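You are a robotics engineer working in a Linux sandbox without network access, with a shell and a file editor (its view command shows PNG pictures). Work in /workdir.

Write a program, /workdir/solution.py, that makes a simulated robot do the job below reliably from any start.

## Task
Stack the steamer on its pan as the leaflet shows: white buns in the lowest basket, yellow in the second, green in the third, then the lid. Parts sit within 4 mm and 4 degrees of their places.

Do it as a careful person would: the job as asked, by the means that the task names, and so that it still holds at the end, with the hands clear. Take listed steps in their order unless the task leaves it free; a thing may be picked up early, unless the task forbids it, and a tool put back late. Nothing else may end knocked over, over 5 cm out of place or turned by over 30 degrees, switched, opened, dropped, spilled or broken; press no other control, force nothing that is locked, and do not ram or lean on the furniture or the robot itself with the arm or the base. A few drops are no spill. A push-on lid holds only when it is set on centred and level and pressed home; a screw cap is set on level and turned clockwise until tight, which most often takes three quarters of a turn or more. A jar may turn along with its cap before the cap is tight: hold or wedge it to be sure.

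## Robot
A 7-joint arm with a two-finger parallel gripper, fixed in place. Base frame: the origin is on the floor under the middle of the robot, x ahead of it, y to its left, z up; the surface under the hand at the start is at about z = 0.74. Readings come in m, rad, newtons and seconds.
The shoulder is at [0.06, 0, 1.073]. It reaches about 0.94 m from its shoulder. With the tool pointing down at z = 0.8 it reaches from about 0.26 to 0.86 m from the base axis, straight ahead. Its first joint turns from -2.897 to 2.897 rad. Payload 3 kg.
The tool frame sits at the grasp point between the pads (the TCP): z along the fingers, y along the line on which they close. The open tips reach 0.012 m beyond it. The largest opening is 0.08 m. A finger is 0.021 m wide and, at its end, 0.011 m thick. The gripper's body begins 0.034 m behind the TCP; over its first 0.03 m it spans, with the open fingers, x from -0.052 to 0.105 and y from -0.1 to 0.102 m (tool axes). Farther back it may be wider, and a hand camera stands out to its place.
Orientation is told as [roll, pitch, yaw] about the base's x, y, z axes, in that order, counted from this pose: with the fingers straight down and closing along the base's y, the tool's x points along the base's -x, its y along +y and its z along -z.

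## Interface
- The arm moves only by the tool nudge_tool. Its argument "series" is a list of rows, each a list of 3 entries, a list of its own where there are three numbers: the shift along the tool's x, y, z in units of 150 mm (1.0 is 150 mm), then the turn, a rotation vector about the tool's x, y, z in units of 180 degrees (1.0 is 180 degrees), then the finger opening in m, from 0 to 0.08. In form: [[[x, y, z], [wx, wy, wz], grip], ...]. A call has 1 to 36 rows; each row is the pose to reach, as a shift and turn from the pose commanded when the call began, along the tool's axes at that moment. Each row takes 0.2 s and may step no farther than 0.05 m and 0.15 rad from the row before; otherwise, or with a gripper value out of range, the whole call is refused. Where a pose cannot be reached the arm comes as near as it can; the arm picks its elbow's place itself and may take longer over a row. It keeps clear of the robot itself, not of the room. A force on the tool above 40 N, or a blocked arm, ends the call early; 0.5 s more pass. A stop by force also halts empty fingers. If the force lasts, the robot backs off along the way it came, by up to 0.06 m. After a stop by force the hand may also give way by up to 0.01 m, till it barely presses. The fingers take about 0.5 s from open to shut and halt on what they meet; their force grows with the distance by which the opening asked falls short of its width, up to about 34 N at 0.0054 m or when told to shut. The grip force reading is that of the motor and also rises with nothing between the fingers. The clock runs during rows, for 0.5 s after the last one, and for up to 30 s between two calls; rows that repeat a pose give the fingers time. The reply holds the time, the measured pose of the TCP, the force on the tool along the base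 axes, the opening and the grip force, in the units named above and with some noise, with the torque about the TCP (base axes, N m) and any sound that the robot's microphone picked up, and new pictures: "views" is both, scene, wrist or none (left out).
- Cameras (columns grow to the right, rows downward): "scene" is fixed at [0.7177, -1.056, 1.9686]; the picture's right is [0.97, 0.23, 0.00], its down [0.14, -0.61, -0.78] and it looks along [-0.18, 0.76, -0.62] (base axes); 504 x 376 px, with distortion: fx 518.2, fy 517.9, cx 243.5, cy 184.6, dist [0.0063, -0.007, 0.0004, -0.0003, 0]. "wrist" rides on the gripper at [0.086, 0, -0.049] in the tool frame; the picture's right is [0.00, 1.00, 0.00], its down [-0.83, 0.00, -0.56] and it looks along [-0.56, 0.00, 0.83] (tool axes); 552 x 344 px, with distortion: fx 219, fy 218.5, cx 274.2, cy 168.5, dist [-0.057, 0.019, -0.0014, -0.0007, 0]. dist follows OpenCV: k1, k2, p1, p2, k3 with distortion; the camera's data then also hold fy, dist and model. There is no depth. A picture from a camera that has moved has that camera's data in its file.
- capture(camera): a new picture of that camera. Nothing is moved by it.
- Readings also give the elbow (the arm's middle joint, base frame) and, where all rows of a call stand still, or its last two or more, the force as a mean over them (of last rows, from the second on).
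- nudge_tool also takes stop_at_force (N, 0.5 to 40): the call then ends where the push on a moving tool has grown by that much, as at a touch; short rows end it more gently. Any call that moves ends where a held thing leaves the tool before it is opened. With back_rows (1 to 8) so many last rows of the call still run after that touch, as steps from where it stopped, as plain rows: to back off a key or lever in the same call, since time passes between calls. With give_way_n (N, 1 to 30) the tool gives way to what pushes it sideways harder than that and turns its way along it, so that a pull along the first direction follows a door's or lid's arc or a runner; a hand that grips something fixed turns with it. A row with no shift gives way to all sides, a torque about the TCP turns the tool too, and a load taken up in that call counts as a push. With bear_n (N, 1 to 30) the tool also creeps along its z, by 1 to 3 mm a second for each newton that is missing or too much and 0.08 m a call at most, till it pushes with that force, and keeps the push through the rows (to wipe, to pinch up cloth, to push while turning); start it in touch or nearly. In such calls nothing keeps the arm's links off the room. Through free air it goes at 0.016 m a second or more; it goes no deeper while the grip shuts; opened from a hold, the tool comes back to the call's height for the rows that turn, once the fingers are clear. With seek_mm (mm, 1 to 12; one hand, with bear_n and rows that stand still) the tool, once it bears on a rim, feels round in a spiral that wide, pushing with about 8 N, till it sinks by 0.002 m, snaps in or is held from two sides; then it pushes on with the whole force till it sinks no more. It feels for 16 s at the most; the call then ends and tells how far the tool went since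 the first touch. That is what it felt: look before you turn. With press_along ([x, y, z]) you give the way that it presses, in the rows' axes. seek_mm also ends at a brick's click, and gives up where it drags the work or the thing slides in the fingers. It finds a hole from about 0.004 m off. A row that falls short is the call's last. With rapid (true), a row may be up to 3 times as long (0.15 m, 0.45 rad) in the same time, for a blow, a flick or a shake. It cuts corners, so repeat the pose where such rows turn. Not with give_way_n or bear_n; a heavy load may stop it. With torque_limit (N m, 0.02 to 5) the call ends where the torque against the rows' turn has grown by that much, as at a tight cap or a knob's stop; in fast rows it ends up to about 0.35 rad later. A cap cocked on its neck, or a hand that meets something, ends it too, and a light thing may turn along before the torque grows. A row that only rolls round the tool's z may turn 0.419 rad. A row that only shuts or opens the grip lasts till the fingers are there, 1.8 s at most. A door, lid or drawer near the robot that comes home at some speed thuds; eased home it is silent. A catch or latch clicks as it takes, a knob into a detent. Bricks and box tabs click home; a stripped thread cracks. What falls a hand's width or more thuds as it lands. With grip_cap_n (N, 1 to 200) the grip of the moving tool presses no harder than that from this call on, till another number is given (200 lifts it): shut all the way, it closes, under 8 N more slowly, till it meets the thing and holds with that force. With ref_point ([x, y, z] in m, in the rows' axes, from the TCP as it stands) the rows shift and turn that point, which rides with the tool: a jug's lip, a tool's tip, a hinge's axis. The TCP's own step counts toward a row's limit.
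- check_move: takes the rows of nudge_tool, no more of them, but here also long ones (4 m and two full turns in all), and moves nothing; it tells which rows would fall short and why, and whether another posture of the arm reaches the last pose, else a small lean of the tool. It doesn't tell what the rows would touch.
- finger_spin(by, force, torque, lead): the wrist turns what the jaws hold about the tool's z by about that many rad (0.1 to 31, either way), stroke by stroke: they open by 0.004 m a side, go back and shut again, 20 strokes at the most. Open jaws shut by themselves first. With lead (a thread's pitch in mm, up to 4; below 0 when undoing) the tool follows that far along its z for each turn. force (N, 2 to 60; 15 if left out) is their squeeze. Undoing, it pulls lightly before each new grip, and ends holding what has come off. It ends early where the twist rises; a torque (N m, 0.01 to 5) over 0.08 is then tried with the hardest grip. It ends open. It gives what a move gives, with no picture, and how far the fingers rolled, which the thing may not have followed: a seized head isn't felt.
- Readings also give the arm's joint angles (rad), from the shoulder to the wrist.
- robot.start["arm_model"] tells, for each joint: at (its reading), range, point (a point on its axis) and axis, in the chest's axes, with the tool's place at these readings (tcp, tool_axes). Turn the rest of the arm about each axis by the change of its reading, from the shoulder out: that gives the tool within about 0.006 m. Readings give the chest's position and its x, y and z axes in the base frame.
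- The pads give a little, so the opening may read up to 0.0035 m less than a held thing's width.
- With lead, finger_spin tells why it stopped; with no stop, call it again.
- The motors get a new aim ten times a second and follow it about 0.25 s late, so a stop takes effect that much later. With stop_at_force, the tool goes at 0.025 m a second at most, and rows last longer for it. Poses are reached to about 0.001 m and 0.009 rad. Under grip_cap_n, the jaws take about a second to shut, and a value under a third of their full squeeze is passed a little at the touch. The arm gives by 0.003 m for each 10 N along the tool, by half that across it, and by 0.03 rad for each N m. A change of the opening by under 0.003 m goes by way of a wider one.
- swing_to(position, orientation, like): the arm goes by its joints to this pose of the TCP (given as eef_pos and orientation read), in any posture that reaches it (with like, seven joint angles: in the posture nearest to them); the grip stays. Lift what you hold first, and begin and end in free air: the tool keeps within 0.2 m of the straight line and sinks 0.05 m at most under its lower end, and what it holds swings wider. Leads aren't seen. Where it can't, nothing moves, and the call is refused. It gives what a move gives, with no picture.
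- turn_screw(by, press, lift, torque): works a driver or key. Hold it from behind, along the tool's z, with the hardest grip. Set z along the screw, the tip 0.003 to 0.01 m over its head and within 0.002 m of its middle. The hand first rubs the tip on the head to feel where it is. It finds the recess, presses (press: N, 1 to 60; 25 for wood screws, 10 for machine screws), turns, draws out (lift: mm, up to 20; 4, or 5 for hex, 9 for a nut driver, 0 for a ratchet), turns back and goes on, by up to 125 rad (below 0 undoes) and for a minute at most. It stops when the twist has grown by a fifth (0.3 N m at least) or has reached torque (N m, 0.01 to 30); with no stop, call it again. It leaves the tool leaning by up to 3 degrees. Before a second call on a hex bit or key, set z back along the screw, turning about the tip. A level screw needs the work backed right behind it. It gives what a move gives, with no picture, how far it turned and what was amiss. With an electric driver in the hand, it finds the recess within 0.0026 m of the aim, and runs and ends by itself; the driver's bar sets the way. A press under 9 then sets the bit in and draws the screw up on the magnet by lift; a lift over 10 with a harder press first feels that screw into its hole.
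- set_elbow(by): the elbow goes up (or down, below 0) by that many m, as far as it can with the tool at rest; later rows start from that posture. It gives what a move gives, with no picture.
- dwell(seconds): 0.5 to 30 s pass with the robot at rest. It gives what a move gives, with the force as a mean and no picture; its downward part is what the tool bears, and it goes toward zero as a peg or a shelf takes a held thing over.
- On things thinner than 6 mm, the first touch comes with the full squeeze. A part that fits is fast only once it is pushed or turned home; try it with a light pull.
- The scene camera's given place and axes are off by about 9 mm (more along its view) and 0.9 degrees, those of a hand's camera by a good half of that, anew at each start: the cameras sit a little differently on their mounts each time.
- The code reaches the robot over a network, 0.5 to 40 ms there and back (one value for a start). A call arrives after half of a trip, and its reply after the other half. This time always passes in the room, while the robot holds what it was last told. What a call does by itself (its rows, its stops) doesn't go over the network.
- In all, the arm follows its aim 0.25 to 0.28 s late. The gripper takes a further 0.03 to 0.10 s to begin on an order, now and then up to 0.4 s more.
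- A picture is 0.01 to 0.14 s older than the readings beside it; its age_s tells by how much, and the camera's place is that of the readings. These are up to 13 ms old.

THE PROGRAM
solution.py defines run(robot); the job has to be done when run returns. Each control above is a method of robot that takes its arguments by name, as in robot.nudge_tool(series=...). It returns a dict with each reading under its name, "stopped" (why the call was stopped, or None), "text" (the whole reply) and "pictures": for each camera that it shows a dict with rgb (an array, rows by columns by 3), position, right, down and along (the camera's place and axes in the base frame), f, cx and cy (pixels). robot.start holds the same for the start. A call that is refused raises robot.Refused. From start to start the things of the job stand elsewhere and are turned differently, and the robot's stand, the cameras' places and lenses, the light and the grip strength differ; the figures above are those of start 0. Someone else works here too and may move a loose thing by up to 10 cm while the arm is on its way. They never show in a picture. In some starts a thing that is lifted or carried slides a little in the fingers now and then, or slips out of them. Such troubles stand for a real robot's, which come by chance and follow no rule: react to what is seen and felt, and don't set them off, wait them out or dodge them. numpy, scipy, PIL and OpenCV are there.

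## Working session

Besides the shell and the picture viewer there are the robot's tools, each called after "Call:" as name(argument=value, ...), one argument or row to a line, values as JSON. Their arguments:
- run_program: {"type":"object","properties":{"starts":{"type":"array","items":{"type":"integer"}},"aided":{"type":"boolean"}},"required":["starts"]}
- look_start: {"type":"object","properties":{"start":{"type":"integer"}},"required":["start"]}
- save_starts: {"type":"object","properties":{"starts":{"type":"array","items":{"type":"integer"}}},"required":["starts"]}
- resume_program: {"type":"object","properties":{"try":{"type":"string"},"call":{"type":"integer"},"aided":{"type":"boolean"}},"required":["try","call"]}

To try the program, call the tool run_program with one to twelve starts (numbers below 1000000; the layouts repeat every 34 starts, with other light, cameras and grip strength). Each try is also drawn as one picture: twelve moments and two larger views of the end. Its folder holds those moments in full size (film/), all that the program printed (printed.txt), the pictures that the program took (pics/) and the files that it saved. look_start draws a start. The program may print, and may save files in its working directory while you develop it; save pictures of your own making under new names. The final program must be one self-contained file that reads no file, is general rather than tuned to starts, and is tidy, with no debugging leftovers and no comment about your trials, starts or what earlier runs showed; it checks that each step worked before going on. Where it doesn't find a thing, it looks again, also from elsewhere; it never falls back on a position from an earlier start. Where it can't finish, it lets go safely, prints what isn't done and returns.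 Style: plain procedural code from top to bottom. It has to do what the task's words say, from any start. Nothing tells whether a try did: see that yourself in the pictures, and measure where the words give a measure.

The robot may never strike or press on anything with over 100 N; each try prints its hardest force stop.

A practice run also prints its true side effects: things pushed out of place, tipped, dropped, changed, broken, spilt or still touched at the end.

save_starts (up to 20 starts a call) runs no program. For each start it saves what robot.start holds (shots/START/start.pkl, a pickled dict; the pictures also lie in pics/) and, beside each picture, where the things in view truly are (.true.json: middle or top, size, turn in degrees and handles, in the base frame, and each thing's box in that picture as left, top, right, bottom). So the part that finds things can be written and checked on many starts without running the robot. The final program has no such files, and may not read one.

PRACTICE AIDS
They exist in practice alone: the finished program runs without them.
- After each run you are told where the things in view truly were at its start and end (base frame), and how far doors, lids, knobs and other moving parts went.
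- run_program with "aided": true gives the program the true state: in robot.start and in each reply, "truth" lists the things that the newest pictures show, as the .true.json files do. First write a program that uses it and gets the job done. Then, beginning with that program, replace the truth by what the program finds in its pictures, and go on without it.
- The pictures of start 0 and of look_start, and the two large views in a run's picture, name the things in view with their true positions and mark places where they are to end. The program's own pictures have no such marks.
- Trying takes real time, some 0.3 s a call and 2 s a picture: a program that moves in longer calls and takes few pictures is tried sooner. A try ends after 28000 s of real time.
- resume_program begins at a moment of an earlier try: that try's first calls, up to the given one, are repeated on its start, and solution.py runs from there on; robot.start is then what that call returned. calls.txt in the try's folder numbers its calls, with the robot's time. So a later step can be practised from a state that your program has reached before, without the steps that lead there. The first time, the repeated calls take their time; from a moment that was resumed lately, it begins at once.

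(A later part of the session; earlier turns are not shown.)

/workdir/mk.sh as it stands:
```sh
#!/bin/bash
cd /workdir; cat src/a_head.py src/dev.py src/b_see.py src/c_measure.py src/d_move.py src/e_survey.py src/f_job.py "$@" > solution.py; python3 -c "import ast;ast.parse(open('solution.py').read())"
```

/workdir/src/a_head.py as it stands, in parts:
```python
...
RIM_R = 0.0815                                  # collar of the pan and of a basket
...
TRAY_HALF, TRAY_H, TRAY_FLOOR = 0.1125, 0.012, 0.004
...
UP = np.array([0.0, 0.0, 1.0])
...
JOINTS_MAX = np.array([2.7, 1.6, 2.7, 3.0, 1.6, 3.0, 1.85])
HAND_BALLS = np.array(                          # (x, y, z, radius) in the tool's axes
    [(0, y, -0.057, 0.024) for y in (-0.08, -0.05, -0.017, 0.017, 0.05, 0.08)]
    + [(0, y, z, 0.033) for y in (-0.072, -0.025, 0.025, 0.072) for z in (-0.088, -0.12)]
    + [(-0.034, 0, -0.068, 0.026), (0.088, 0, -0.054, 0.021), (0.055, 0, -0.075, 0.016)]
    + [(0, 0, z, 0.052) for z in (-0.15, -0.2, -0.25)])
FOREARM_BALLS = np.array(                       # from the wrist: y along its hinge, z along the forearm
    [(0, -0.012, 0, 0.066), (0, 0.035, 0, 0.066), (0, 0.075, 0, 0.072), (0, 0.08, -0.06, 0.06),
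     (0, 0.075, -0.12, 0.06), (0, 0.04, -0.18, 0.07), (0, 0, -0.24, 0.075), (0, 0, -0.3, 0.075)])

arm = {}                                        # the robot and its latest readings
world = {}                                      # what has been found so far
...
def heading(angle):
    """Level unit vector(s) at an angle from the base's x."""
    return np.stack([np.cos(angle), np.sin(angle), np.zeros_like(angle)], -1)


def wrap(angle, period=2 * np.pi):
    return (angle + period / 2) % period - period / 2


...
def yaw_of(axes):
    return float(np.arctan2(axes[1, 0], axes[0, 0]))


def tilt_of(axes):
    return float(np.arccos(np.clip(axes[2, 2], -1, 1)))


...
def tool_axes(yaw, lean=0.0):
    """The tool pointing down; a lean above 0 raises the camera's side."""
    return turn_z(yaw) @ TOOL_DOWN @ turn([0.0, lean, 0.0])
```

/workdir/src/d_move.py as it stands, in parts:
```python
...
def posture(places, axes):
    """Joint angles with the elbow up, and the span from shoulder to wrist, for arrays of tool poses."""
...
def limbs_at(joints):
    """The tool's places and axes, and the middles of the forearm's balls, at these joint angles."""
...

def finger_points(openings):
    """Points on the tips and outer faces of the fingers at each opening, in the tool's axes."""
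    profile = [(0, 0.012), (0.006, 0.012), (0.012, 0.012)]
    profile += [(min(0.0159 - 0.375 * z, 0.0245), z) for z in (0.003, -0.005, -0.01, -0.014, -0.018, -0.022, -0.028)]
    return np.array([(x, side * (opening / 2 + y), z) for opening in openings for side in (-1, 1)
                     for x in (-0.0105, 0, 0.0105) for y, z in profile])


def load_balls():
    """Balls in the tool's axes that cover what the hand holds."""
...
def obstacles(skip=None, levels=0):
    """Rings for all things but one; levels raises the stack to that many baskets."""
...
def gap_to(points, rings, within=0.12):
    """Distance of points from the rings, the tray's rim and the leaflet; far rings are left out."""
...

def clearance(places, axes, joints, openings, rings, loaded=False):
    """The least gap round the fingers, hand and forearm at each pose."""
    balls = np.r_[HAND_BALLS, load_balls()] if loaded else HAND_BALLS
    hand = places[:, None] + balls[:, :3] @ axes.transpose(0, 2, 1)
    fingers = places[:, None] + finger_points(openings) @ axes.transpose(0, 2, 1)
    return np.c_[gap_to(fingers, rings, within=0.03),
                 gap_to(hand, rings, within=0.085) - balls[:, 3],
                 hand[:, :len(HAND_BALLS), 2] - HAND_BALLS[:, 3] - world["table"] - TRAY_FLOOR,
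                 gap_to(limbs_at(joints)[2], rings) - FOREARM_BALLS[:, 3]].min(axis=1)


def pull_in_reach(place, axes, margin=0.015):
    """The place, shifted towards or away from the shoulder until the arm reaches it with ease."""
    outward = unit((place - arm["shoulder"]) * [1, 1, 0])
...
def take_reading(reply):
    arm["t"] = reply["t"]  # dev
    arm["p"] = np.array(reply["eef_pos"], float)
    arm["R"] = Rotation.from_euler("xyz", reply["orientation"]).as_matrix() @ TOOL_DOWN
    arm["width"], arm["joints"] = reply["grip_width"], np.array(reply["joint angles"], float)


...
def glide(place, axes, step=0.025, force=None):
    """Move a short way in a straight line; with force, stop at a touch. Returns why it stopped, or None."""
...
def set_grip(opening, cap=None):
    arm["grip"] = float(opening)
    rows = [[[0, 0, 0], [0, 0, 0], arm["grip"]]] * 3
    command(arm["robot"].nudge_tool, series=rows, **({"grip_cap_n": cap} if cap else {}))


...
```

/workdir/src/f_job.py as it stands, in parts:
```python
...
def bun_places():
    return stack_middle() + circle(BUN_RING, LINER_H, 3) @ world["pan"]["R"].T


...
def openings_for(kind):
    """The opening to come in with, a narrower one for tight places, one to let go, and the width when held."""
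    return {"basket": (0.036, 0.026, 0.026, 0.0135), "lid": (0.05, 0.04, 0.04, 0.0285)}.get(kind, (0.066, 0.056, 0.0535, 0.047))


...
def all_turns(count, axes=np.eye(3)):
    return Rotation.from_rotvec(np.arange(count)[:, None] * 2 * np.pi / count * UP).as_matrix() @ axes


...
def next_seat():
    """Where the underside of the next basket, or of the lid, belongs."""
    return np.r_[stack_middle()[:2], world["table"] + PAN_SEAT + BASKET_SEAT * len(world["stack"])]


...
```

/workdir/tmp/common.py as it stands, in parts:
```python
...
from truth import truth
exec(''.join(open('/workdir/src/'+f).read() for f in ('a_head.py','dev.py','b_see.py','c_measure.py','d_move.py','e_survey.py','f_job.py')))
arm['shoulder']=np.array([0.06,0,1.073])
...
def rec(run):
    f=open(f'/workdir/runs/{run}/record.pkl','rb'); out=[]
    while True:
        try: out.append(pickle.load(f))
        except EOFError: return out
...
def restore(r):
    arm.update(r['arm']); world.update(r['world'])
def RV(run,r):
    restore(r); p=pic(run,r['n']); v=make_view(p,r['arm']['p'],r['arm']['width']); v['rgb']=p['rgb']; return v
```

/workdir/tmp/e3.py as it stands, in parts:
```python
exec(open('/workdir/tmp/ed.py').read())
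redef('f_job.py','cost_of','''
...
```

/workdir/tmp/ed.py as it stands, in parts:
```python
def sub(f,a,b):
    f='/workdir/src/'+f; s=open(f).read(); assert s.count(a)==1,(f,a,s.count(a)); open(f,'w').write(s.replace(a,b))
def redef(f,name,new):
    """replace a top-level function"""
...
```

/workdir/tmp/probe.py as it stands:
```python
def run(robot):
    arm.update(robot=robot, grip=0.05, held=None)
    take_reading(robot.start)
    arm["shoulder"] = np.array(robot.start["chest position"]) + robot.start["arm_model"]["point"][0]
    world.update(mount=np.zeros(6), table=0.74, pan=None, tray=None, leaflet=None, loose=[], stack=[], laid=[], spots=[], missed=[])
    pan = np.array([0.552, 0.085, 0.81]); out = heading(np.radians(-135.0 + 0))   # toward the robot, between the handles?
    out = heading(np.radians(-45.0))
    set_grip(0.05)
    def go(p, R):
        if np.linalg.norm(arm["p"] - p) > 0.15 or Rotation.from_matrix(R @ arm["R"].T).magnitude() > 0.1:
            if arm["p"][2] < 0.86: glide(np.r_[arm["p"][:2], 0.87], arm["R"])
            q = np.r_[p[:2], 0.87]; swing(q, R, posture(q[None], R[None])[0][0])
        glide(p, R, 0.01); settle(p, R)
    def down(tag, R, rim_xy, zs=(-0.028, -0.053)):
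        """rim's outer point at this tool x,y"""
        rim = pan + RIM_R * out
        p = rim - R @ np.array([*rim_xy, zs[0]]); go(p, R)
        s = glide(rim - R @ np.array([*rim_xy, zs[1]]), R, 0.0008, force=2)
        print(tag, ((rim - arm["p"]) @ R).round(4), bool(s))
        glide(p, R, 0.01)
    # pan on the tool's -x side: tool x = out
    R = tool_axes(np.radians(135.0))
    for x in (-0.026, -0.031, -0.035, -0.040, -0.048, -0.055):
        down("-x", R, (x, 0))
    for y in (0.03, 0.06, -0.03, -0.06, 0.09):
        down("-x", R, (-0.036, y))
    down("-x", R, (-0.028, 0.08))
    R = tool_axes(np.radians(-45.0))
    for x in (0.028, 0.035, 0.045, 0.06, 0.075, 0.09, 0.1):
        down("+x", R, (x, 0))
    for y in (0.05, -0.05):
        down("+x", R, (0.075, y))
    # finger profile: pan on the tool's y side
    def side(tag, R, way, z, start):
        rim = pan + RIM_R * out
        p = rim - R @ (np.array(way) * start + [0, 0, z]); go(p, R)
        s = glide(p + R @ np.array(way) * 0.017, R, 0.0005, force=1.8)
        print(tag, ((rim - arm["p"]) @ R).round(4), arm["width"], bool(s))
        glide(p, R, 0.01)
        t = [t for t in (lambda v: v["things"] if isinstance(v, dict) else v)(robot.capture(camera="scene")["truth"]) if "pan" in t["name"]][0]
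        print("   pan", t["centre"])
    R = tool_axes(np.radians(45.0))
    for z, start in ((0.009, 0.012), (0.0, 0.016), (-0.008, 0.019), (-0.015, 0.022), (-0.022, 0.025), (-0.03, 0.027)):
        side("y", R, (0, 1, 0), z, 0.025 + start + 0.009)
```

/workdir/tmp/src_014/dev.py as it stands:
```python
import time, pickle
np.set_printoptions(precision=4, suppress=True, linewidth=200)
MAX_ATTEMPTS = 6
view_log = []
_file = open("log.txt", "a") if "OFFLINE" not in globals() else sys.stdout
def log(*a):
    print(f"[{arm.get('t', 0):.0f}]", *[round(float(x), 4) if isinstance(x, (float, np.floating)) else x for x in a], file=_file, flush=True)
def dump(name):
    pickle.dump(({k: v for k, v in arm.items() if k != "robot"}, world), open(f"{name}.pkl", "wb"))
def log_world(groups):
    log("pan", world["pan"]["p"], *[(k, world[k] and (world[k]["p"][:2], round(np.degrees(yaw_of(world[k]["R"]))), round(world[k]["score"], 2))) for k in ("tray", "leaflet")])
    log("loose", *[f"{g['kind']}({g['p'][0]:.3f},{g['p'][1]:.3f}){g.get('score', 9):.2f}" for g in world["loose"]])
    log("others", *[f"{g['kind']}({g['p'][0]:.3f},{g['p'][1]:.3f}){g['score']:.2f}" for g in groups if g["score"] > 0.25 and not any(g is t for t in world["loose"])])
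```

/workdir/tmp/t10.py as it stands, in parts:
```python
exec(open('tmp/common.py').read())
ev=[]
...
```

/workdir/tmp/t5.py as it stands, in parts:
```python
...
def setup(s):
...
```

```bash
cd /workdir && python3 - <<'EOF'
s=open('tmp/probe.py').read()
s=s.replace('out = heading(np.radians(-45.0))','out = heading(np.radians(183.0))').replace('set_grip(0.05)','set_grip(0.01)')
s=s.replace('tool_axes(np.radians(135.0))','tool_axes(np.radians(3.0))').replace('R = tool_axes(np.radians(-45.0))','R = tool_axes(np.radians(183.0))').replace('tool_axes(np.radians(45.0))','tool_axes(np.radians(-87.0))').replace('0.025 + start','0.005 + start')
s=s.replace('for y in (0.03, 0.06, -0.03, -0.06, 0.09)','for y in (0.02, -0.02, 0.04, 0.065)').replace('for y in (0.05, -0.05)','for y in (-0.03, -0.05)')
open('tmp/probe.py','w').write(s)
import numpy as np
exec(open('tmp/common.py').read())
out=heading(np.radians(183.0))
for a in (3,183,-87): R=tool_axes(np.radians(float(a))); print(a,(-out)@R,R[:,1])
EOF
```

```text
3 [-1. -0.  0.] [-0.0523  0.9986  0.    ]
183 [ 1. -0.  0.] [ 0.0523 -0.9986  0.    ]
-87 [-0.  1.  0.] [0.9986 0.0523 0.    ]
```

```bash
cd /workdir && ./mk.sh tmp/probe.py
```

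```text
(no output)
```

Call:
run_program(
  starts=[31],
  aided=true,
)

```text
start 31: the program ran to its end; ended at 222 s after 114 calls; force stops 0; side effects: st pan is still touched; picture: runs/017_start31/film.png
truly, at the start (base frame, m): steamer pan middle [0.552, 0.085, 0.775], turned -45.0 degrees; steamer basket middle [0.396, 0.199, 0.766], turned -49.0 degrees; white bun middle [0.676, -0.018, 0.76], turned 158.0 degrees; white bun middle [0.803, 0.016, 0.76], turned 16.0 degrees; white bun middle [0.911, 0.111, 0.756], turned 61.0 degrees; steamer basket middle [0.305, 0.466, 0.766], turned 151.0 degrees; yellow bun middle [0.705, -0.166, 0.756], turned 101.0 degrees; yellow bun middle [0.937, -0.116, 0.756], turned -63.0 degrees; yellow bun middle [0.893, 0.001, 0.76], turned -42.0 degrees; steamer basket middle [0.56, 0.365, 0.766], turned 37.0 degrees; green bun middle [0.809, -0.239, 0.756], turned 79.0 degrees; green bun middle [0.601, -0.079, 0.756], turned 10.0 degrees; green bun middle [0.826, 0.177, 0.756], turned -173.0 degrees; woven lid middle [0.706, 0.237, 0.763], turned -45.0 degrees
truly, at the end (base frame, m): steamer pan middle [0.552, 0.085, 0.775], turned -45.0 degrees; steamer basket middle [0.396, 0.203, 0.766], turned -49.0 degrees; white bun middle [0.676, -0.018, 0.76], turned 158.0 degrees; white bun middle [0.803, 0.016, 0.76], turned 16.0 degrees; white bun middle [0.911, 0.111, 0.756], turned 61.0 degrees; steamer basket middle [0.305, 0.466, 0.766], turned 151.0 degrees; yellow bun middle [0.705, -0.166, 0.756], turned 101.0 degrees; yellow bun middle [0.937, -0.116, 0.756], turned -63.0 degrees; yellow bun middle [0.893, 0.001, 0.76], turned -42.0 degrees; steamer basket middle [0.56, 0.365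, 0.766], turned 37.0 degrees; green bun middle [0.809, -0.239, 0.756], turned 79.0 degrees; green bun middle [0.601, -0.079, 0.756], turned 10.0 degrees; green bun middle [0.826, 0.177, 0.756], turned -173.0 degrees; woven lid middle [0.706, 0.237, 0.763], turned -45.0 degrees; bun tray middle [0.788, -0.011, 0.746], turned -45.0 degrees
-x [-0.0263 -0.     -0.034 ] True
-x [-0.031   0.0001 -0.0339] True
-x [-0.035  -0.0003 -0.0415] True
-x [-0.0399 -0.0001 -0.0416] True
-x [-0.0486 -0.     -0.0422] True
-x [-0.0552 -0.0005 -0.0421] True
-x [-0.0353  0.0191 -0.0416] True
-x [-0.036  -0.0201 -0.0439] True
-x [-0.0364  0.0401 -0.0371] True
-x [-0.0363  0.0654 -0.0377] True
-x [-0.0277  0.0789 -0.0331] True
+x [ 0.028   0.0001 -0.0339] True
+x [ 0.0355  0.0004 -0.0486] True
+x [ 0.0452  0.0001 -0.0486] True
+x [ 0.0598 -0.     -0.0486] True
+x [ 0.0749  0.0002 -0.0484] True
+x [ 0.0904 -0.0008 -0.0488] True
+x [ 0.1001  0.     -0.0483] True
+x [ 0.075  -0.0298 -0.0518] True
+x [ 0.074  -0.0502 -0.0494] True
y [0.0002 0.0165 0.0088] 0.0095 True
   pan [0.552, 0.085, 0.775]
y [ 0.0003  0.0164 -0.0003] 0.0094 True
   pan [0.552, 0.085, 0.775]
y [-0.0002  0.0269 -0.0086] 0.0096 True
   pan [0.552, 0.085, 0.775]
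y [ 0.0005  0.0268 -0.0145] 0.0096 True
   pan [0.552, 0.085, 0.775]
y [ 0.      0.0266 -0.0218] 0.0097 True
   pan [0.552, 0.085, 0.775]
y [ 0.0006  0.0399 -0.0257] 0.0097 True
   pan [0.552, 0.085, 0.775]
```

```bash
cd /workdir && python3 - <<'EOF'
s=open('tmp/probe.py').read()
a=s.index('    # pan on the tool\'s -x side'); b=s.index('    # finger profile')
s=s[:a]+s[b:]
a=s.index('    for z, start in')
s=s[:a]+'''    set_grip(0.02); h = arm["width"] / 2; print("half", h)
    for t, z0 in ((0.014, 0.006), (0.017, 0.004), (0.020, 0.002), (0.024, -0.015), (0.028, -0.018), (0.033, -0.018), (0.038, -0.018), (0.045, -0.018), (0.06, -0.018)):
        down(f"t {t}", R, (0, h + t), (z0, z0 - 0.02))
    R = tool_axes(np.radians(3.0))
    set_grip(0.001)
    for z in (0.006, -0.012, -0.029):
        side("x", R, (-1, 0, 0), z, 0.02)
    glide(arm["p"] + 0.08 * UP, R)
'''
s=s.replace('''        t = [t for t in''','''        return
        t = [t for t in''')
open('tmp/probe.py','w').write(s)
EOF
./mk.sh tmp/probe.py
```

```text
(no output)
```

Call:
run_program(
  starts=[31],
  aided=true,
)

```text
start 31: the program ran to its end; ended at 83 s after 50 calls; force stops 0; side effects: none; picture: runs/018_start31/film.png
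truly, at the start (base frame, m): steamer pan middle [0.552, 0.085, 0.775], turned -45.0 degrees; steamer basket middle [0.396, 0.199, 0.766], turned -49.0 degrees; white bun middle [0.676, -0.018, 0.76], turned 158.0 degrees; white bun middle [0.803, 0.016, 0.76], turned 16.0 degrees; white bun middle [0.911, 0.111, 0.756], turned 61.0 degrees; steamer basket middle [0.305, 0.466, 0.766], turned 151.0 degrees; yellow bun middle [0.705, -0.166, 0.756], turned 101.0 degrees; yellow bun middle [0.937, -0.116, 0.756], turned -63.0 degrees; yellow bun middle [0.893, 0.001, 0.76], turned -42.0 degrees; steamer basket middle [0.56, 0.365, 0.766], turned 37.0 degrees; green bun middle [0.809, -0.239, 0.756], turned 79.0 degrees; green bun middle [0.601, -0.079, 0.756], turned 10.0 degrees; green bun middle [0.826, 0.177, 0.756], turned -173.0 degrees; woven lid middle [0.706, 0.237, 0.763], turned -45.0 degrees
truly, at the end (base frame, m): steamer pan middle [0.553, 0.085, 0.775], turned -45.0 degrees; steamer basket middle [0.396, 0.199, 0.766], turned -49.0 degrees; white bun middle [0.676, -0.018, 0.76], turned 158.0 degrees; white bun middle [0.803, 0.016, 0.76], turned 16.0 degrees; white bun middle [0.911, 0.111, 0.756], turned 61.0 degrees; steamer basket middle [0.305, 0.466, 0.766], turned 151.0 degrees; yellow bun middle [0.705, -0.166, 0.756], turned 101.0 degrees; yellow bun middle [0.937, -0.116, 0.756], turned -63.0 degrees; yellow bun middle [0.893, 0.001, 0.76], turned -42.0 degrees; steamer basket middle [0.56, 0.365, 0.766], turned 37.0 degrees; green bun middle [0.809, -0.239, 0.756], turned 79.0 degrees; green bun middle [0.601, -0.079, 0.756], turned 10.0 degrees; green bun middle [0.826, 0.177, 0.756], turned -173.0 degrees; woven lid middle [0.706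, 0.237, 0.763], turned -45.0 degrees; bun tray middle [0.788, -0.011, 0.746], turned -45.0 degrees
half 0.0097
t 0.014 [ 0.0001  0.0233 -0.004 ] True
t 0.017 [-0.0005  0.0264 -0.0041] True
t 0.02 [-0.0002  0.0299 -0.0038] True
t 0.024 [-0.0007  0.0304 -0.0056] True
t 0.028 [ 0.0002  0.0373 -0.0248] True
t 0.033 [-0.001   0.0424 -0.0244] True
t 0.038 [ 0.0006  0.0477 -0.0237] True
t 0.045 [-0.      0.0544 -0.0233] True
t 0.06 [-0.0007  0.069  -0.0255] True
x [-0.0092  0.0003  0.0059] 0.0001 True
x [-0.01   -0.0002 -0.0123] 0.0001 True
x [-0.0102  0.0007 -0.0281] 0.0001 True
```

```bash
cd /workdir && ls runs/018_start31/film | head -30; cat runs/018_start31/calls.txt | tr '\n' ';' | cut -c1-1200
```

```text
00_0s.png
01_6s.png
02_17s.png
03_24s.png
04_29s.png
05_37s.png
06_47s.png
07_53s.png
08_58s.png
09_65s.png
10_80s.png
11_83s.png
1 1.5 s nudge_tool;2 2.9 s nudge_tool;3 6.4 s swing_to;4 8.3 s nudge_tool;5 11.9 s nudge_tool;6 13.0 s nudge_tool;7 13.9 s nudge_tool;8 17.0 s nudge_tool;9 17.9 s nudge_tool;10 18.8 s nudge_tool;11 19.7 s nudge_tool;12 20.6 s nudge_tool;13 21.5 s nudge_tool;14 23.8 s nudge_tool;15 24.7 s nudge_tool;16 25.8 s nudge_tool;17 26.7 s nudge_tool;18 27.5 s nudge_tool;19 28.4 s nudge_tool;20 29.3 s nudge_tool;21 32.0 s nudge_tool;22 33.0 s nudge_tool;23 33.9 s nudge_tool;24 36.8 s nudge_tool;25 37.7 s nudge_tool;26 38.6 s nudge_tool;27 40.9 s nudge_tool;28 41.8 s nudge_tool;29 42.7 s nudge_tool;30 44.9 s nudge_tool;31 45.9 s nudge_tool;32 47.0 s nudge_tool;33 47.9 s nudge_tool;34 48.8 s nudge_tool;35 51.7 s nudge_tool;36 52.6 s nudge_tool;37 54.0 s nudge_tool;38 55.5 s nudge_tool;39 58.3 s swing_to;40 60.2 s nudge_tool;41 65.4 s nudge_tool;42 66.5 s nudge_tool;43 67.6 s nudge_tool;44 68.5 s nudge_tool;45 73.4 s nudge_tool;46 74.3 s nudge_tool;47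 75.5 s nudge_tool;48 80.4 s nudge_tool;49 81.3 s nudge_tool;50 82.9 s nudge_tool;
```

View /workdir/runs/017_start31/film.png

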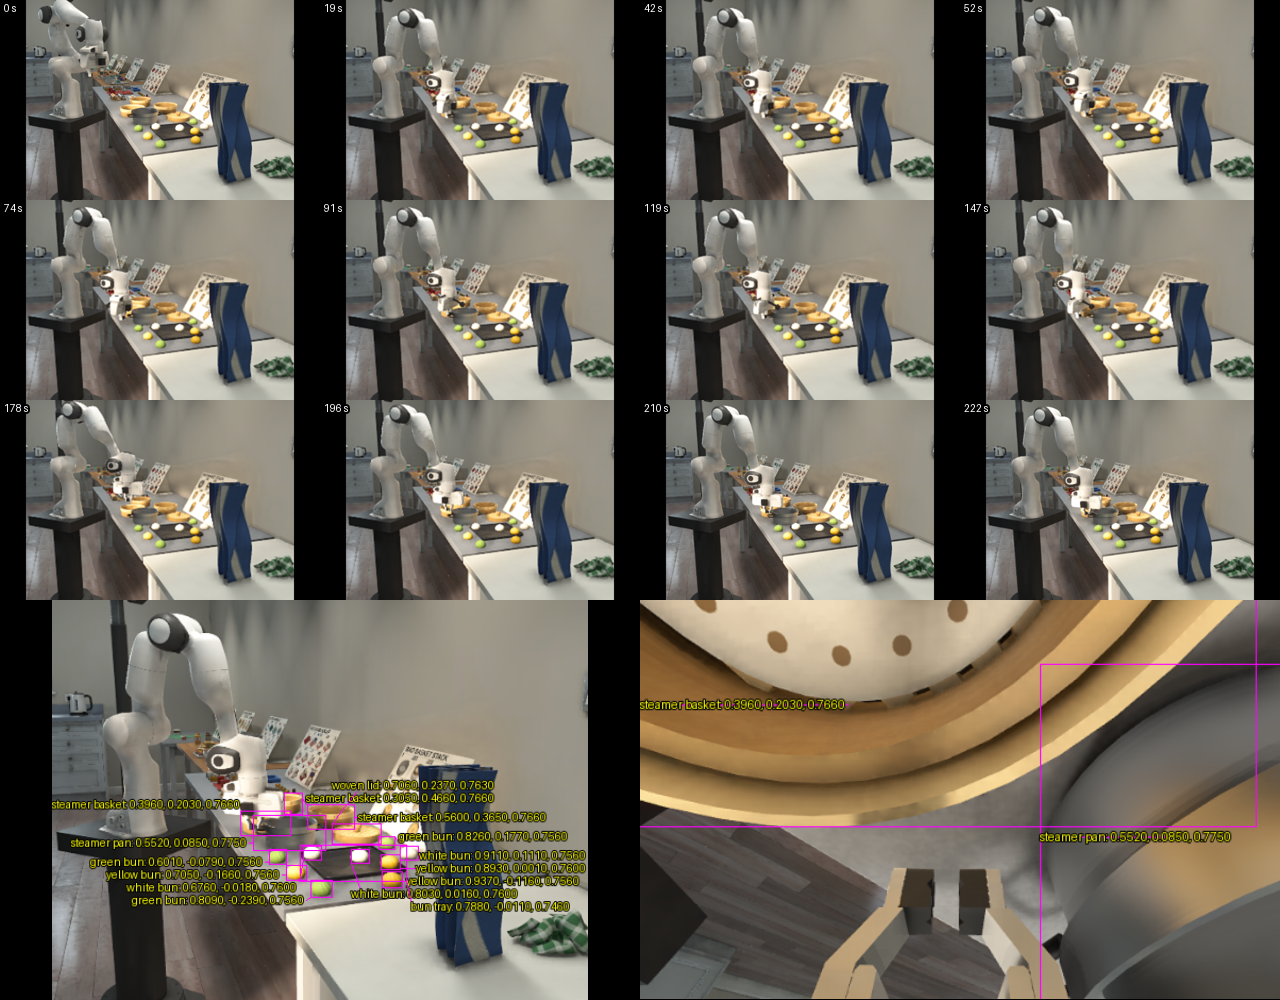

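```bash
cd /workdir && python3 - <<'EOF'
s=open('tmp/probe.py').read()
a=s.index('    set_grip(0.02); h')
s=s[:a]+'''    def up(): glide(np.r_[arm["p"][:2], 0.83], arm["R"])
    def probe(tag, R, xy):
        up(); rim = pan + RIM_R * out
        go(np.r_[(rim - R @ np.array([*xy, 0]))[:2], 0.83], R)
        down(tag, R, xy, (-0.018, -0.038)); print("      ", robot.dwell(seconds=0.5)["contact_force"]) if 0 else None
    for g, ys in ((0.0, (0.03, 0.06, 0.08, 0.095)), (0.05, (0.052, 0.07, 0.085, 0.095))):
        up(); set_grip(g)
        for y in ys: probe(f"g {g} +y", R, (0, y))
    R = tool_axes(np.radians(93.0))
    for y in (0.052, 0.08): probe("g 0.05 -y", R, (0, -y))
    up(); set_grip(0.001)
    R = tool_axes(np.radians(3.0))
    for x in (0.004, 0.012, 0.018): probe("x", R, (-x, 0.07))
    up()
'''
open('tmp/probe.py','w').write(s)
EOF
./mk.sh tmp/probe.py
```

```text
(no output)
```

Call:
run_program(
  starts=[31],
  aided=true,
)

```text
start 31: the program ran to its end; ended at 194 s after 111 calls; force stops 0; side effects: none; picture: runs/019_start31/film.png
truly, at the start (base frame, m): steamer pan middle [0.552, 0.085, 0.775], turned -45.0 degrees; steamer basket middle [0.396, 0.199, 0.766], turned -49.0 degrees; white bun middle [0.676, -0.018, 0.76], turned 158.0 degrees; white bun middle [0.803, 0.016, 0.76], turned 16.0 degrees; white bun middle [0.911, 0.111, 0.756], turned 61.0 degrees; steamer basket middle [0.305, 0.466, 0.766], turned 151.0 degrees; yellow bun middle [0.705, -0.166, 0.756], turned 101.0 degrees; yellow bun middle [0.937, -0.116, 0.756], turned -63.0 degrees; yellow bun middle [0.893, 0.001, 0.76], turned -42.0 degrees; steamer basket middle [0.56, 0.365, 0.766], turned 37.0 degrees; green bun middle [0.809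, -0.239, 0.756], turned 79.0 degrees; green bun middle [0.601, -0.079, 0.756], turned 10.0 degrees; green bun middle [0.826, 0.177, 0.756], turned -173.0 degrees; woven lid middle [0.706, 0.237, 0.763], turned -45.0 degrees
truly, at the end (base frame, m): steamer pan middle [0.594, 0.125, 0.775], turned -45.0 degrees; steamer basket middle [0.396, 0.199, 0.766], turned -49.0 degrees; white bun middle [0.676, -0.018, 0.76], turned 158.0 degrees; white bun middle [0.803, 0.016, 0.76], turned 16.0 degrees; white bun middle [0.911, 0.111, 0.756], turned 61.0 degrees; steamer basket middle [0.305, 0.466, 0.766], turned 151.0 degrees; yellow bun middle [0.705, -0.166, 0.756], turned 101.0 degrees; yellow bun middle [0.937, -0.116, 0.756], turned -63.0 degrees; yellow bun middle [0.893, 0.001, 0.76], turned -42.0 degrees; steamer basket middle [0.56, 0.365, 0.766], turned 37.0 degrees; green bun middle [0.809, -0.239, 0.756], turned 79.0 degrees; green bun middle [0.601, -0.079, 0.756], turned 10.0 degrees; green bun middle [0.826, 0.177, 0.756], turned -173.0 degrees; woven lid middle [0.706, 0.237, 0.763], turned -45.0 degrees; bun tray middle [0.788, -0.011, 0.746], turned -45.0 degrees
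g 0.0 +y [ 0.0003  0.0301 -0.0295] True
g 0.0 +y [ 0.0002  0.0599 -0.0377] False
g 0.0 +y [-0.      0.0792 -0.0377] False
g 0.0 +y [ 0.0009  0.0952 -0.0373] False
g 0.05 +y [-0.0004  0.0515 -0.0342] True
g 0.05 +y [-0.0001  0.0695 -0.0372] False
g 0.05 +y [-0.0006  0.0841 -0.0388] False
g 0.05 +y [-0.0002  0.0946 -0.0382] False
g 0.05 -y [ 0.0006 -0.0525 -0.0348] True
g 0.05 -y [ 0.0003 -0.0802 -0.038 ] False
x [-0.0047  0.07   -0.0387] False
x [-0.0115  0.0702 -0.0374] False
x [-0.0183  0.0702 -0.0381] False
```

```bash
cd /workdir && python3 - <<'EOF'
s=open('tmp/probe.py').read()
s=s.replace('''        up(); rim = pan + RIM_R * out
''','''        up(); glide(np.r_[arm["p"][:2], 0.86], arm["R"])
        for _ in range(2):
            t = [t for t in (lambda v: v["things"] if isinstance(v, dict) else v)(robot.capture(camera="scene")["truth"]) if "pan" in t["name"]][0]
            pan[:2] = t["centre"][:2]; rim = pan + RIM_R * out
            go(np.r_[(rim - R @ np.array([*xy, 0]))[:2], 0.86], R)
''').replace('''        go(np.r_[(rim - R @ np.array([*xy, 0]))[:2], 0.83], R)
''','').replace('(0.03, 0.06, 0.08, 0.095)','(0.03, 0.06, 0.085)').replace('(0.052, 0.07, 0.085, 0.095)','(0.052, 0.075, 0.095)')
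open('tmp/probe.py','w').write(s)
EOF
./mk.sh tmp/probe.py
```

```text
(no output)
```

Call:
run_program(
  starts=[31],
  aided=true,
)

```text
start 31: the program ran to its end; ended at 158 s after 131 calls; force stops 1, the hardest at 40 N; side effects: none; picture: runs/020_start31/film.png
truly, at the start (base frame, m): steamer pan middle [0.552, 0.085, 0.775], turned -45.0 degrees; steamer basket middle [0.396, 0.199, 0.766], turned -49.0 degrees; white bun middle [0.676, -0.018, 0.76], turned 158.0 degrees; white bun middle [0.803, 0.016, 0.76], turned 16.0 degrees; white bun middle [0.911, 0.111, 0.756], turned 61.0 degrees; steamer basket middle [0.305, 0.466, 0.766], turned 151.0 degrees; yellow bun middle [0.705, -0.166, 0.756], turned 101.0 degrees; yellow bun middle [0.937, -0.116, 0.756], turned -63.0 degrees; yellow bun middle [0.893, 0.001, 0.76], turned -42.0 degrees; steamer basket middle [0.56, 0.365, 0.766], turned 37.0 degrees; green bun middle [0.809, -0.239, 0.756], turned 79.0 degrees; green bun middle [0.601, -0.079, 0.756], turned 10.0 degrees; green bun middle [0.826, 0.177, 0.756], turned -173.0 degrees; woven lid middle [0.706, 0.237, 0.763], turned -45.0 degrees
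truly, at the end (base frame, m): steamer pan middle [0.557, 0.089, 0.775], turned -45.0 degrees; steamer basket middle [0.396, 0.199, 0.766], turned -49.0 degrees; white bun middle [0.676, -0.018, 0.76], turned 158.0 degrees; white bun middle [0.803, 0.016, 0.76], turned 16.0 degrees; white bun middle [0.911, 0.111, 0.756], turned 61.0 degrees; steamer basket middle [0.305, 0.466, 0.766], turned 151.0 degrees; yellow bun middle [0.705, -0.166, 0.756], turned 101.0 degrees; yellow bun middle [0.937, -0.116, 0.756], turned -63.0 degrees; yellow bun middle [0.893, 0.001, 0.76], turned -42.0 degrees; steamer basket middle [0.56, 0.365, 0.766], turned 37.0 degrees; green bun middle [0.809, -0.239, 0.756], turned 79.0 degrees; green bun middle [0.601, -0.079, 0.756], turned 10.0 degrees; green bun middle [0.826, 0.177, 0.756], turned -173.0 degrees; woven lid middle [0.706, 0.237, 0.763], turned -45.0 degrees; bun tray middle [0.788, -0.011, 0.746], turned -45.0 degrees
g 0.0 +y [ 0.0007  0.0295 -0.0281] True
g 0.0 +y [ 0.0001  0.0594 -0.0238] True
g 0.0 +y [-0.      0.0851 -0.0326] True
g 0.05 +y [ 0.0002  0.0519 -0.0229] True
g 0.05 +y [ 0.0001  0.0749 -0.0279] True
g 0.05 +y [ 0.0001  0.0959 -0.0344] True
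g 0.05 -y [ 0.     -0.0524 -0.0302] True
g 0.05 -y [-0.0003 -0.0789 -0.0337] True
x [-0.002   0.071  -0.0072] True
x [-0.0123  0.0696 -0.0081] True
x [-0.0181  0.0697 -0.0182] True
```

```bash
cd /workdir
cat > tmp/e4.py <<'EOF'
exec(open('/workdir/tmp/ed.py').read())
s=open('/workdir/src/a_head.py').read(); a=s.index('HAND_BALLS = '); b=s.index('FOREARM_BALLS = ')
sub('a_head.py',s[a:b],'''HAND_BALLS = np.array(                          # (x, y, z, radius) in the tool's axes
    [(0, 0.054, -0.077, 0.054), (0, -0.052, -0.08, 0.051), (0, 0, -0.095, 0.055)]
    + [(0, 0, z, 0.06) for z in (-0.14, -0.18, -0.22, -0.26)] + [(0.088, 0, -0.06, 0.024)])
HAND_CORNERS = np.array(                        # points on the hand's underside and sides
    [(x, y, -0.034) for x in np.linspace(-0.032, 0.032, 5) for y in np.linspace(-0.102, 0.102, 9)]
    + [(x, y, z) for x in (-0.032, 0.032) for y in (-0.102, 0.102) for z in (-0.05, -0.07, -0.1, -0.125)]
    + [(x, y, z) for x, z in ((-0.044, -0.0415), (-0.056, -0.0415), (-0.056, -0.06), (-0.056, -0.085), (0.05, -0.048),
                              (0.07, -0.048), (0.09, -0.048), (0.106, -0.048)) for y in (-0.022, 0.022)])
''')
redef('d_move.py','finger_points','''
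def finger_points(openings):
    """Points on the tips and outer faces of the fingers at each opening, in the tool's axes."""
    profile = [(0, 0.012), (0.006, 0.012), (0.0117, 0.012), (0.0117, 0.004), (0.017, -0.004)]
    profile += [(0.022, z) for z in (-0.004, -0.014, -0.024)]
    return np.array([(x, side * (opening / 2 + y), z) for opening in openings for side in (-1, 1)
                     for y, z in profile for x in np.array([-1, 0, 1]) * (0.0095 if z > 0 else 0.0105)])
''')
redef('d_move.py','clearance','''
def clearance(places, axes, joints, openings, rings, loaded=False):
    """The least gap round the fingers, hand and forearm at each pose."""
    balls = np.r_[HAND_BALLS, load_balls()] if loaded else HAND_BALLS
    fingers, corners, middles = (places[:, None] + points @ axes.transpose(0, 2, 1)
                                 for points in (finger_points(openings), HAND_CORNERS, balls[:, :3]))
    lowest = np.c_[corners[..., 2], middles[:, :len(HAND_BALLS), 2] - HAND_BALLS[:, 3]]
    return np.c_[gap_to(fingers, rings, within=0.03),
                 gap_to(corners, rings * [1, 1, 0, 1, 1] - [0, 0, 1, 0, 0], within=0.03),
                 gap_to(middles, rings, within=0.09) - balls[:, 3],
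                 gap_to(limbs_at(joints)[2], rings) - FOREARM_BALLS[:, 3],
                 lowest - world["table"] - TRAY_FLOOR].min(axis=1)
''')
sub('f_job.py','(0.066, 0.056, 0.0535, 0.047)','(0.066, 0.055, 0.0525, 0.047)')
EOF
python3 tmp/e4.py; cat > tmp/t10.py <<'EOF'
exec(open('tmp/common.py').read())
for run in sys.argv[1:]:
    R=rec(run); seen=set()
    for i,r in enumerate(R):
        if r['name']=='capture': last=r
        elif r['reply'].get('stopped') and r['args'].get('stop_at_force')!=2:
            restore(last); take_reading(r['reply']); k=tuple(np.round(arm['p'],2))
            if k in seen or not world['stack']: continue
            seen.add(k); rings=obstacles(); rings=rings[rings[:,3]>.03]; P=lambda q:arm['p']+q@arm['R'].T
            print(run,r['n'],r['by'][3],'lean %.0f'%np.degrees(tilt_of(-arm['R'])),'w',arm['width'],'fingers %.4f'%gap_to(P(finger_points([arm['width']])),rings).min(),'corners %.4f'%gap_to(P(HAND_CORNERS),rings*[1,1,0,1,1]-[0,0,1,0,0]).min(),'balls',(gap_to(P(HAND_BALLS[:,:3]),rings)-HAND_BALLS[:,3])[:3],'fore %.4f'%(gap_to(limbs_at(arm['joints'][None])[2],rings)-FOREARM_BALLS[:,3]).min())
EOF
python3 tmp/t10.py 016_start1 016_start31 016_start21 | cut -c1-220
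cat > tmp/t11.py <<'EOF'
__name__='x'; exec(open('tmp/t5.py').read())
setup(2); world['loose']=[]; world['tray']=None; world['leaflet']=None; world['stack']=[{'kind':'basket','p':next_seat(),'R':np.eye(3)}]
g=bun_places(); world['laid']=[{'kind':'white','p':p,'R':np.eye(3)} for p in g[1:]]; rings=obstacles(); rings=rings[~((rings[:,2]<0)&(rings[:,3]==.075))]
T=all_turns(72); a0=np.degrees(yaw_of(world['pan']['R']))
for op in (.0525,.055):
 for above in (.004,.007,.0098):
  for shift in (.002,.004,.006):
    out=[]
    for lean in (-.2,-.1,0,.1,.2,.3,.4,.6):
        best=[]
        for sg in (-1,1):
            P=g[0]+T@[sg*shift,0,above+.012*np.cos(lean)+.0105*abs(np.sin(lean))]; A=T@tool_axes(0,lean); j,s=posture(P,A)
            c=clearance(P,A,j,[op],rings); best.append((c.max(),sg,wrap(np.radians(c.argmax()*5-a0))))
        b=max(best); out.append('%4.1f(%+d,%4.0f)'%(b[0]*1000,b[1],np.degrees(b[2])))
    print(op,above,shift,*out)
EOF
python3 tmp/t11.py
```

```text
016_start1 61 take lean 6 w 0.0662 fingers 0.0261 corners 0.0016 balls [-0.0019  0.0653  0.0336] fore 0.0450
016_start1 176 put lean 23 w 0.0472 fingers 0.0037 corners -0.0027 balls [0.0021 0.0096 0.0456] fore 0.0450
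016_start31 86 take lean 6 w 0.0558 fingers -0.0000 corners 0.0172 balls [0.0113 0.0182 0.0408] fore 0.0450
016_start31 122 put lean 17 w 0.0471 fingers 0.0021 corners 0.0011 balls [0.0006 0.0111 0.0427] fore 0.0450
016_start31 151 put lean 23 w 0.0471 fingers 0.0044 corners -0.0018 balls [0.002  0.0105 0.0451] fore 0.0450
016_start31 154 put lean 23 w 0.0471 fingers 0.0042 corners -0.0018 balls [0.002  0.0105 0.0451] fore 0.0450
016_start21 69 take lean 28 w 0.0656 fingers 0.0105 corners 0.0021 balls [0.0035 0.0686 0.0397] fore 0.0450
0.0525 0.004 0.002 -0.5(+1,   1)  0.6(-1,   1) -0.6(+1, 176)  0.5(+1, 176)  1.0(+1,-179) -0.0(+1, 176) -4.9(+1, -19) -6.3(+1, -24)
0.0525 0.004 0.004 -1.9(+1, 176)  0.9(-1,   1)  0.1(-1,   6)  1.5(+1, 176)  2.1(+1, 176) -0.0(+1, 171) -4.8(-1, -29) -6.1(+1, -19)
0.0525 0.004 0.006 -1.3(+1, 171)  2.1(-1,   6)  0.5(+1, 171)  1.8(+1, 176)  2.5(+1, 176) -0.0(+1, 171) -4.6(+1, -29) -5.8(+1, -14)
0.0525 0.007 0.002  0.2(-1,   1)  1.9(-1,   1)  1.6(+1,-179)  1.9(+1,-179)  2.2(+1,-179)  2.7(+1,-179) -2.5(-1,   1) -4.7(+1, -34)
0.0525 0.007 0.004  0.9(+1,-179)  3.2(-1,   1)  2.2(-1,   1)  3.2(+1,-179)  3.6(+1,-179)  3.0(+1,-179) -2.5(-1,  -4) -5.1(+1,  -4)
0.0525 0.007 0.006  1.1(+1, 176)  4.0(-1,   1)  2.8(+1, 176)  3.7(+1,-179)  4.2(+1,-179)  3.0(+1, 176) -2.4(-1,  -9) -5.0(+1, -29)
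0.0525 0.0098 0.002  2.2(-1,   1)  1.9(-1,   1)  1.6(+1,-179)  1.9(+1,-179)  2.2(+1,-179)  2.7(+1,-179)  0.1(-1,   1) -3.1(+1,  -4)
0.0525 0.0098 0.004  2.0(+1,-179)  3.2(-1,   1)  2.9(+1,-179)  3.2(+1,-179)  3.6(+1,-179)  4.0(+1,-179)  0.1(-1,  -4) -3.1(+1,   1)
0.0525 0.0098 0.006  3.0(+1,-179)  4.5(-1,   1)  4.2(+1,-179)  4.5(+1,-179)  4.8(+1,-179)  5.2(+1,-179)  0.3(-1,   1) -4.4(+1,   1)
0.055 0.004 0.002 -1.4(+1,   1)  0.6(-1,   1) -0.7(+1, 176)  0.3(+1,-179)  1.0(+1,-179) -0.0(+1, 176) -5.0(-1, -24) -6.5(+1, -29)
0.055 0.004 0.004 -1.9(+1, 176)  0.9(-1,   1) -0.3(+1, 176)  0.8(+1, 176)  1.2(+1, 176) -0.0(+1, 176) -4.7(+1, -29) -5.9(+1, -24)
0.055 0.004 0.006 -1.7(+1, 176)  1.2(-1,   1)  0.4(-1,   6)  1.8(+1, 176)  2.4(+1, 176) -0.0(+1, 171) -4.7(-1, -29) -5.4(+1, -24)
0.055 0.007 0.002  0.2(-1,   1)  0.9(-1,   1)  0.6(+1,-179)  0.9(+1,-179)  1.3(+1,-179)  1.7(+1,-179) -2.5(-1,   1) -4.9(-1, -24)
0.055 0.007 0.004  0.3(+1,-179)  2.2(-1,   1)  2.0(-1,   1)  2.2(+1,-179)  2.6(+1,-179)  3.0(+1,-179) -2.5(-1,  -4) -5.0(+1, -29)
0.055 0.007 0.006  1.0(+1,-179)  3.5(-1,   1)  2.4(-1,   1)  3.5(+1,-179)  3.9(+1,-179)  3.0(+1,-179) -2.5(-1,  -4) -4.9(+1, -24)
0.055 0.0098 0.002  1.3(-1,   1)  0.9(-1,   1)  0.6(+1,-179)  0.9(+1,-179)  1.3(+1,-179)  1.7(+1,-179)  0.1(-1,   1) -3.7(-1,  -9)
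0.055 0.0098 0.004  1.8(-1,   1)  2.2(-1,   1)  2.0(+1,-179)  2.2(+1,-179)  2.6(+1,-179)  3.0(+1,-179)  0.1(-1,   1) -3.8(+1,   1)
0.055 0.0098 0.006  2.3(+1,-179)  3.5(-1,   1)  3.2(+1,-179)  3.5(+1,-179)  3.9(+1,-179)  4.3(+1,-179)  0.3(-1,   1) -4.7(+1, -29)
```

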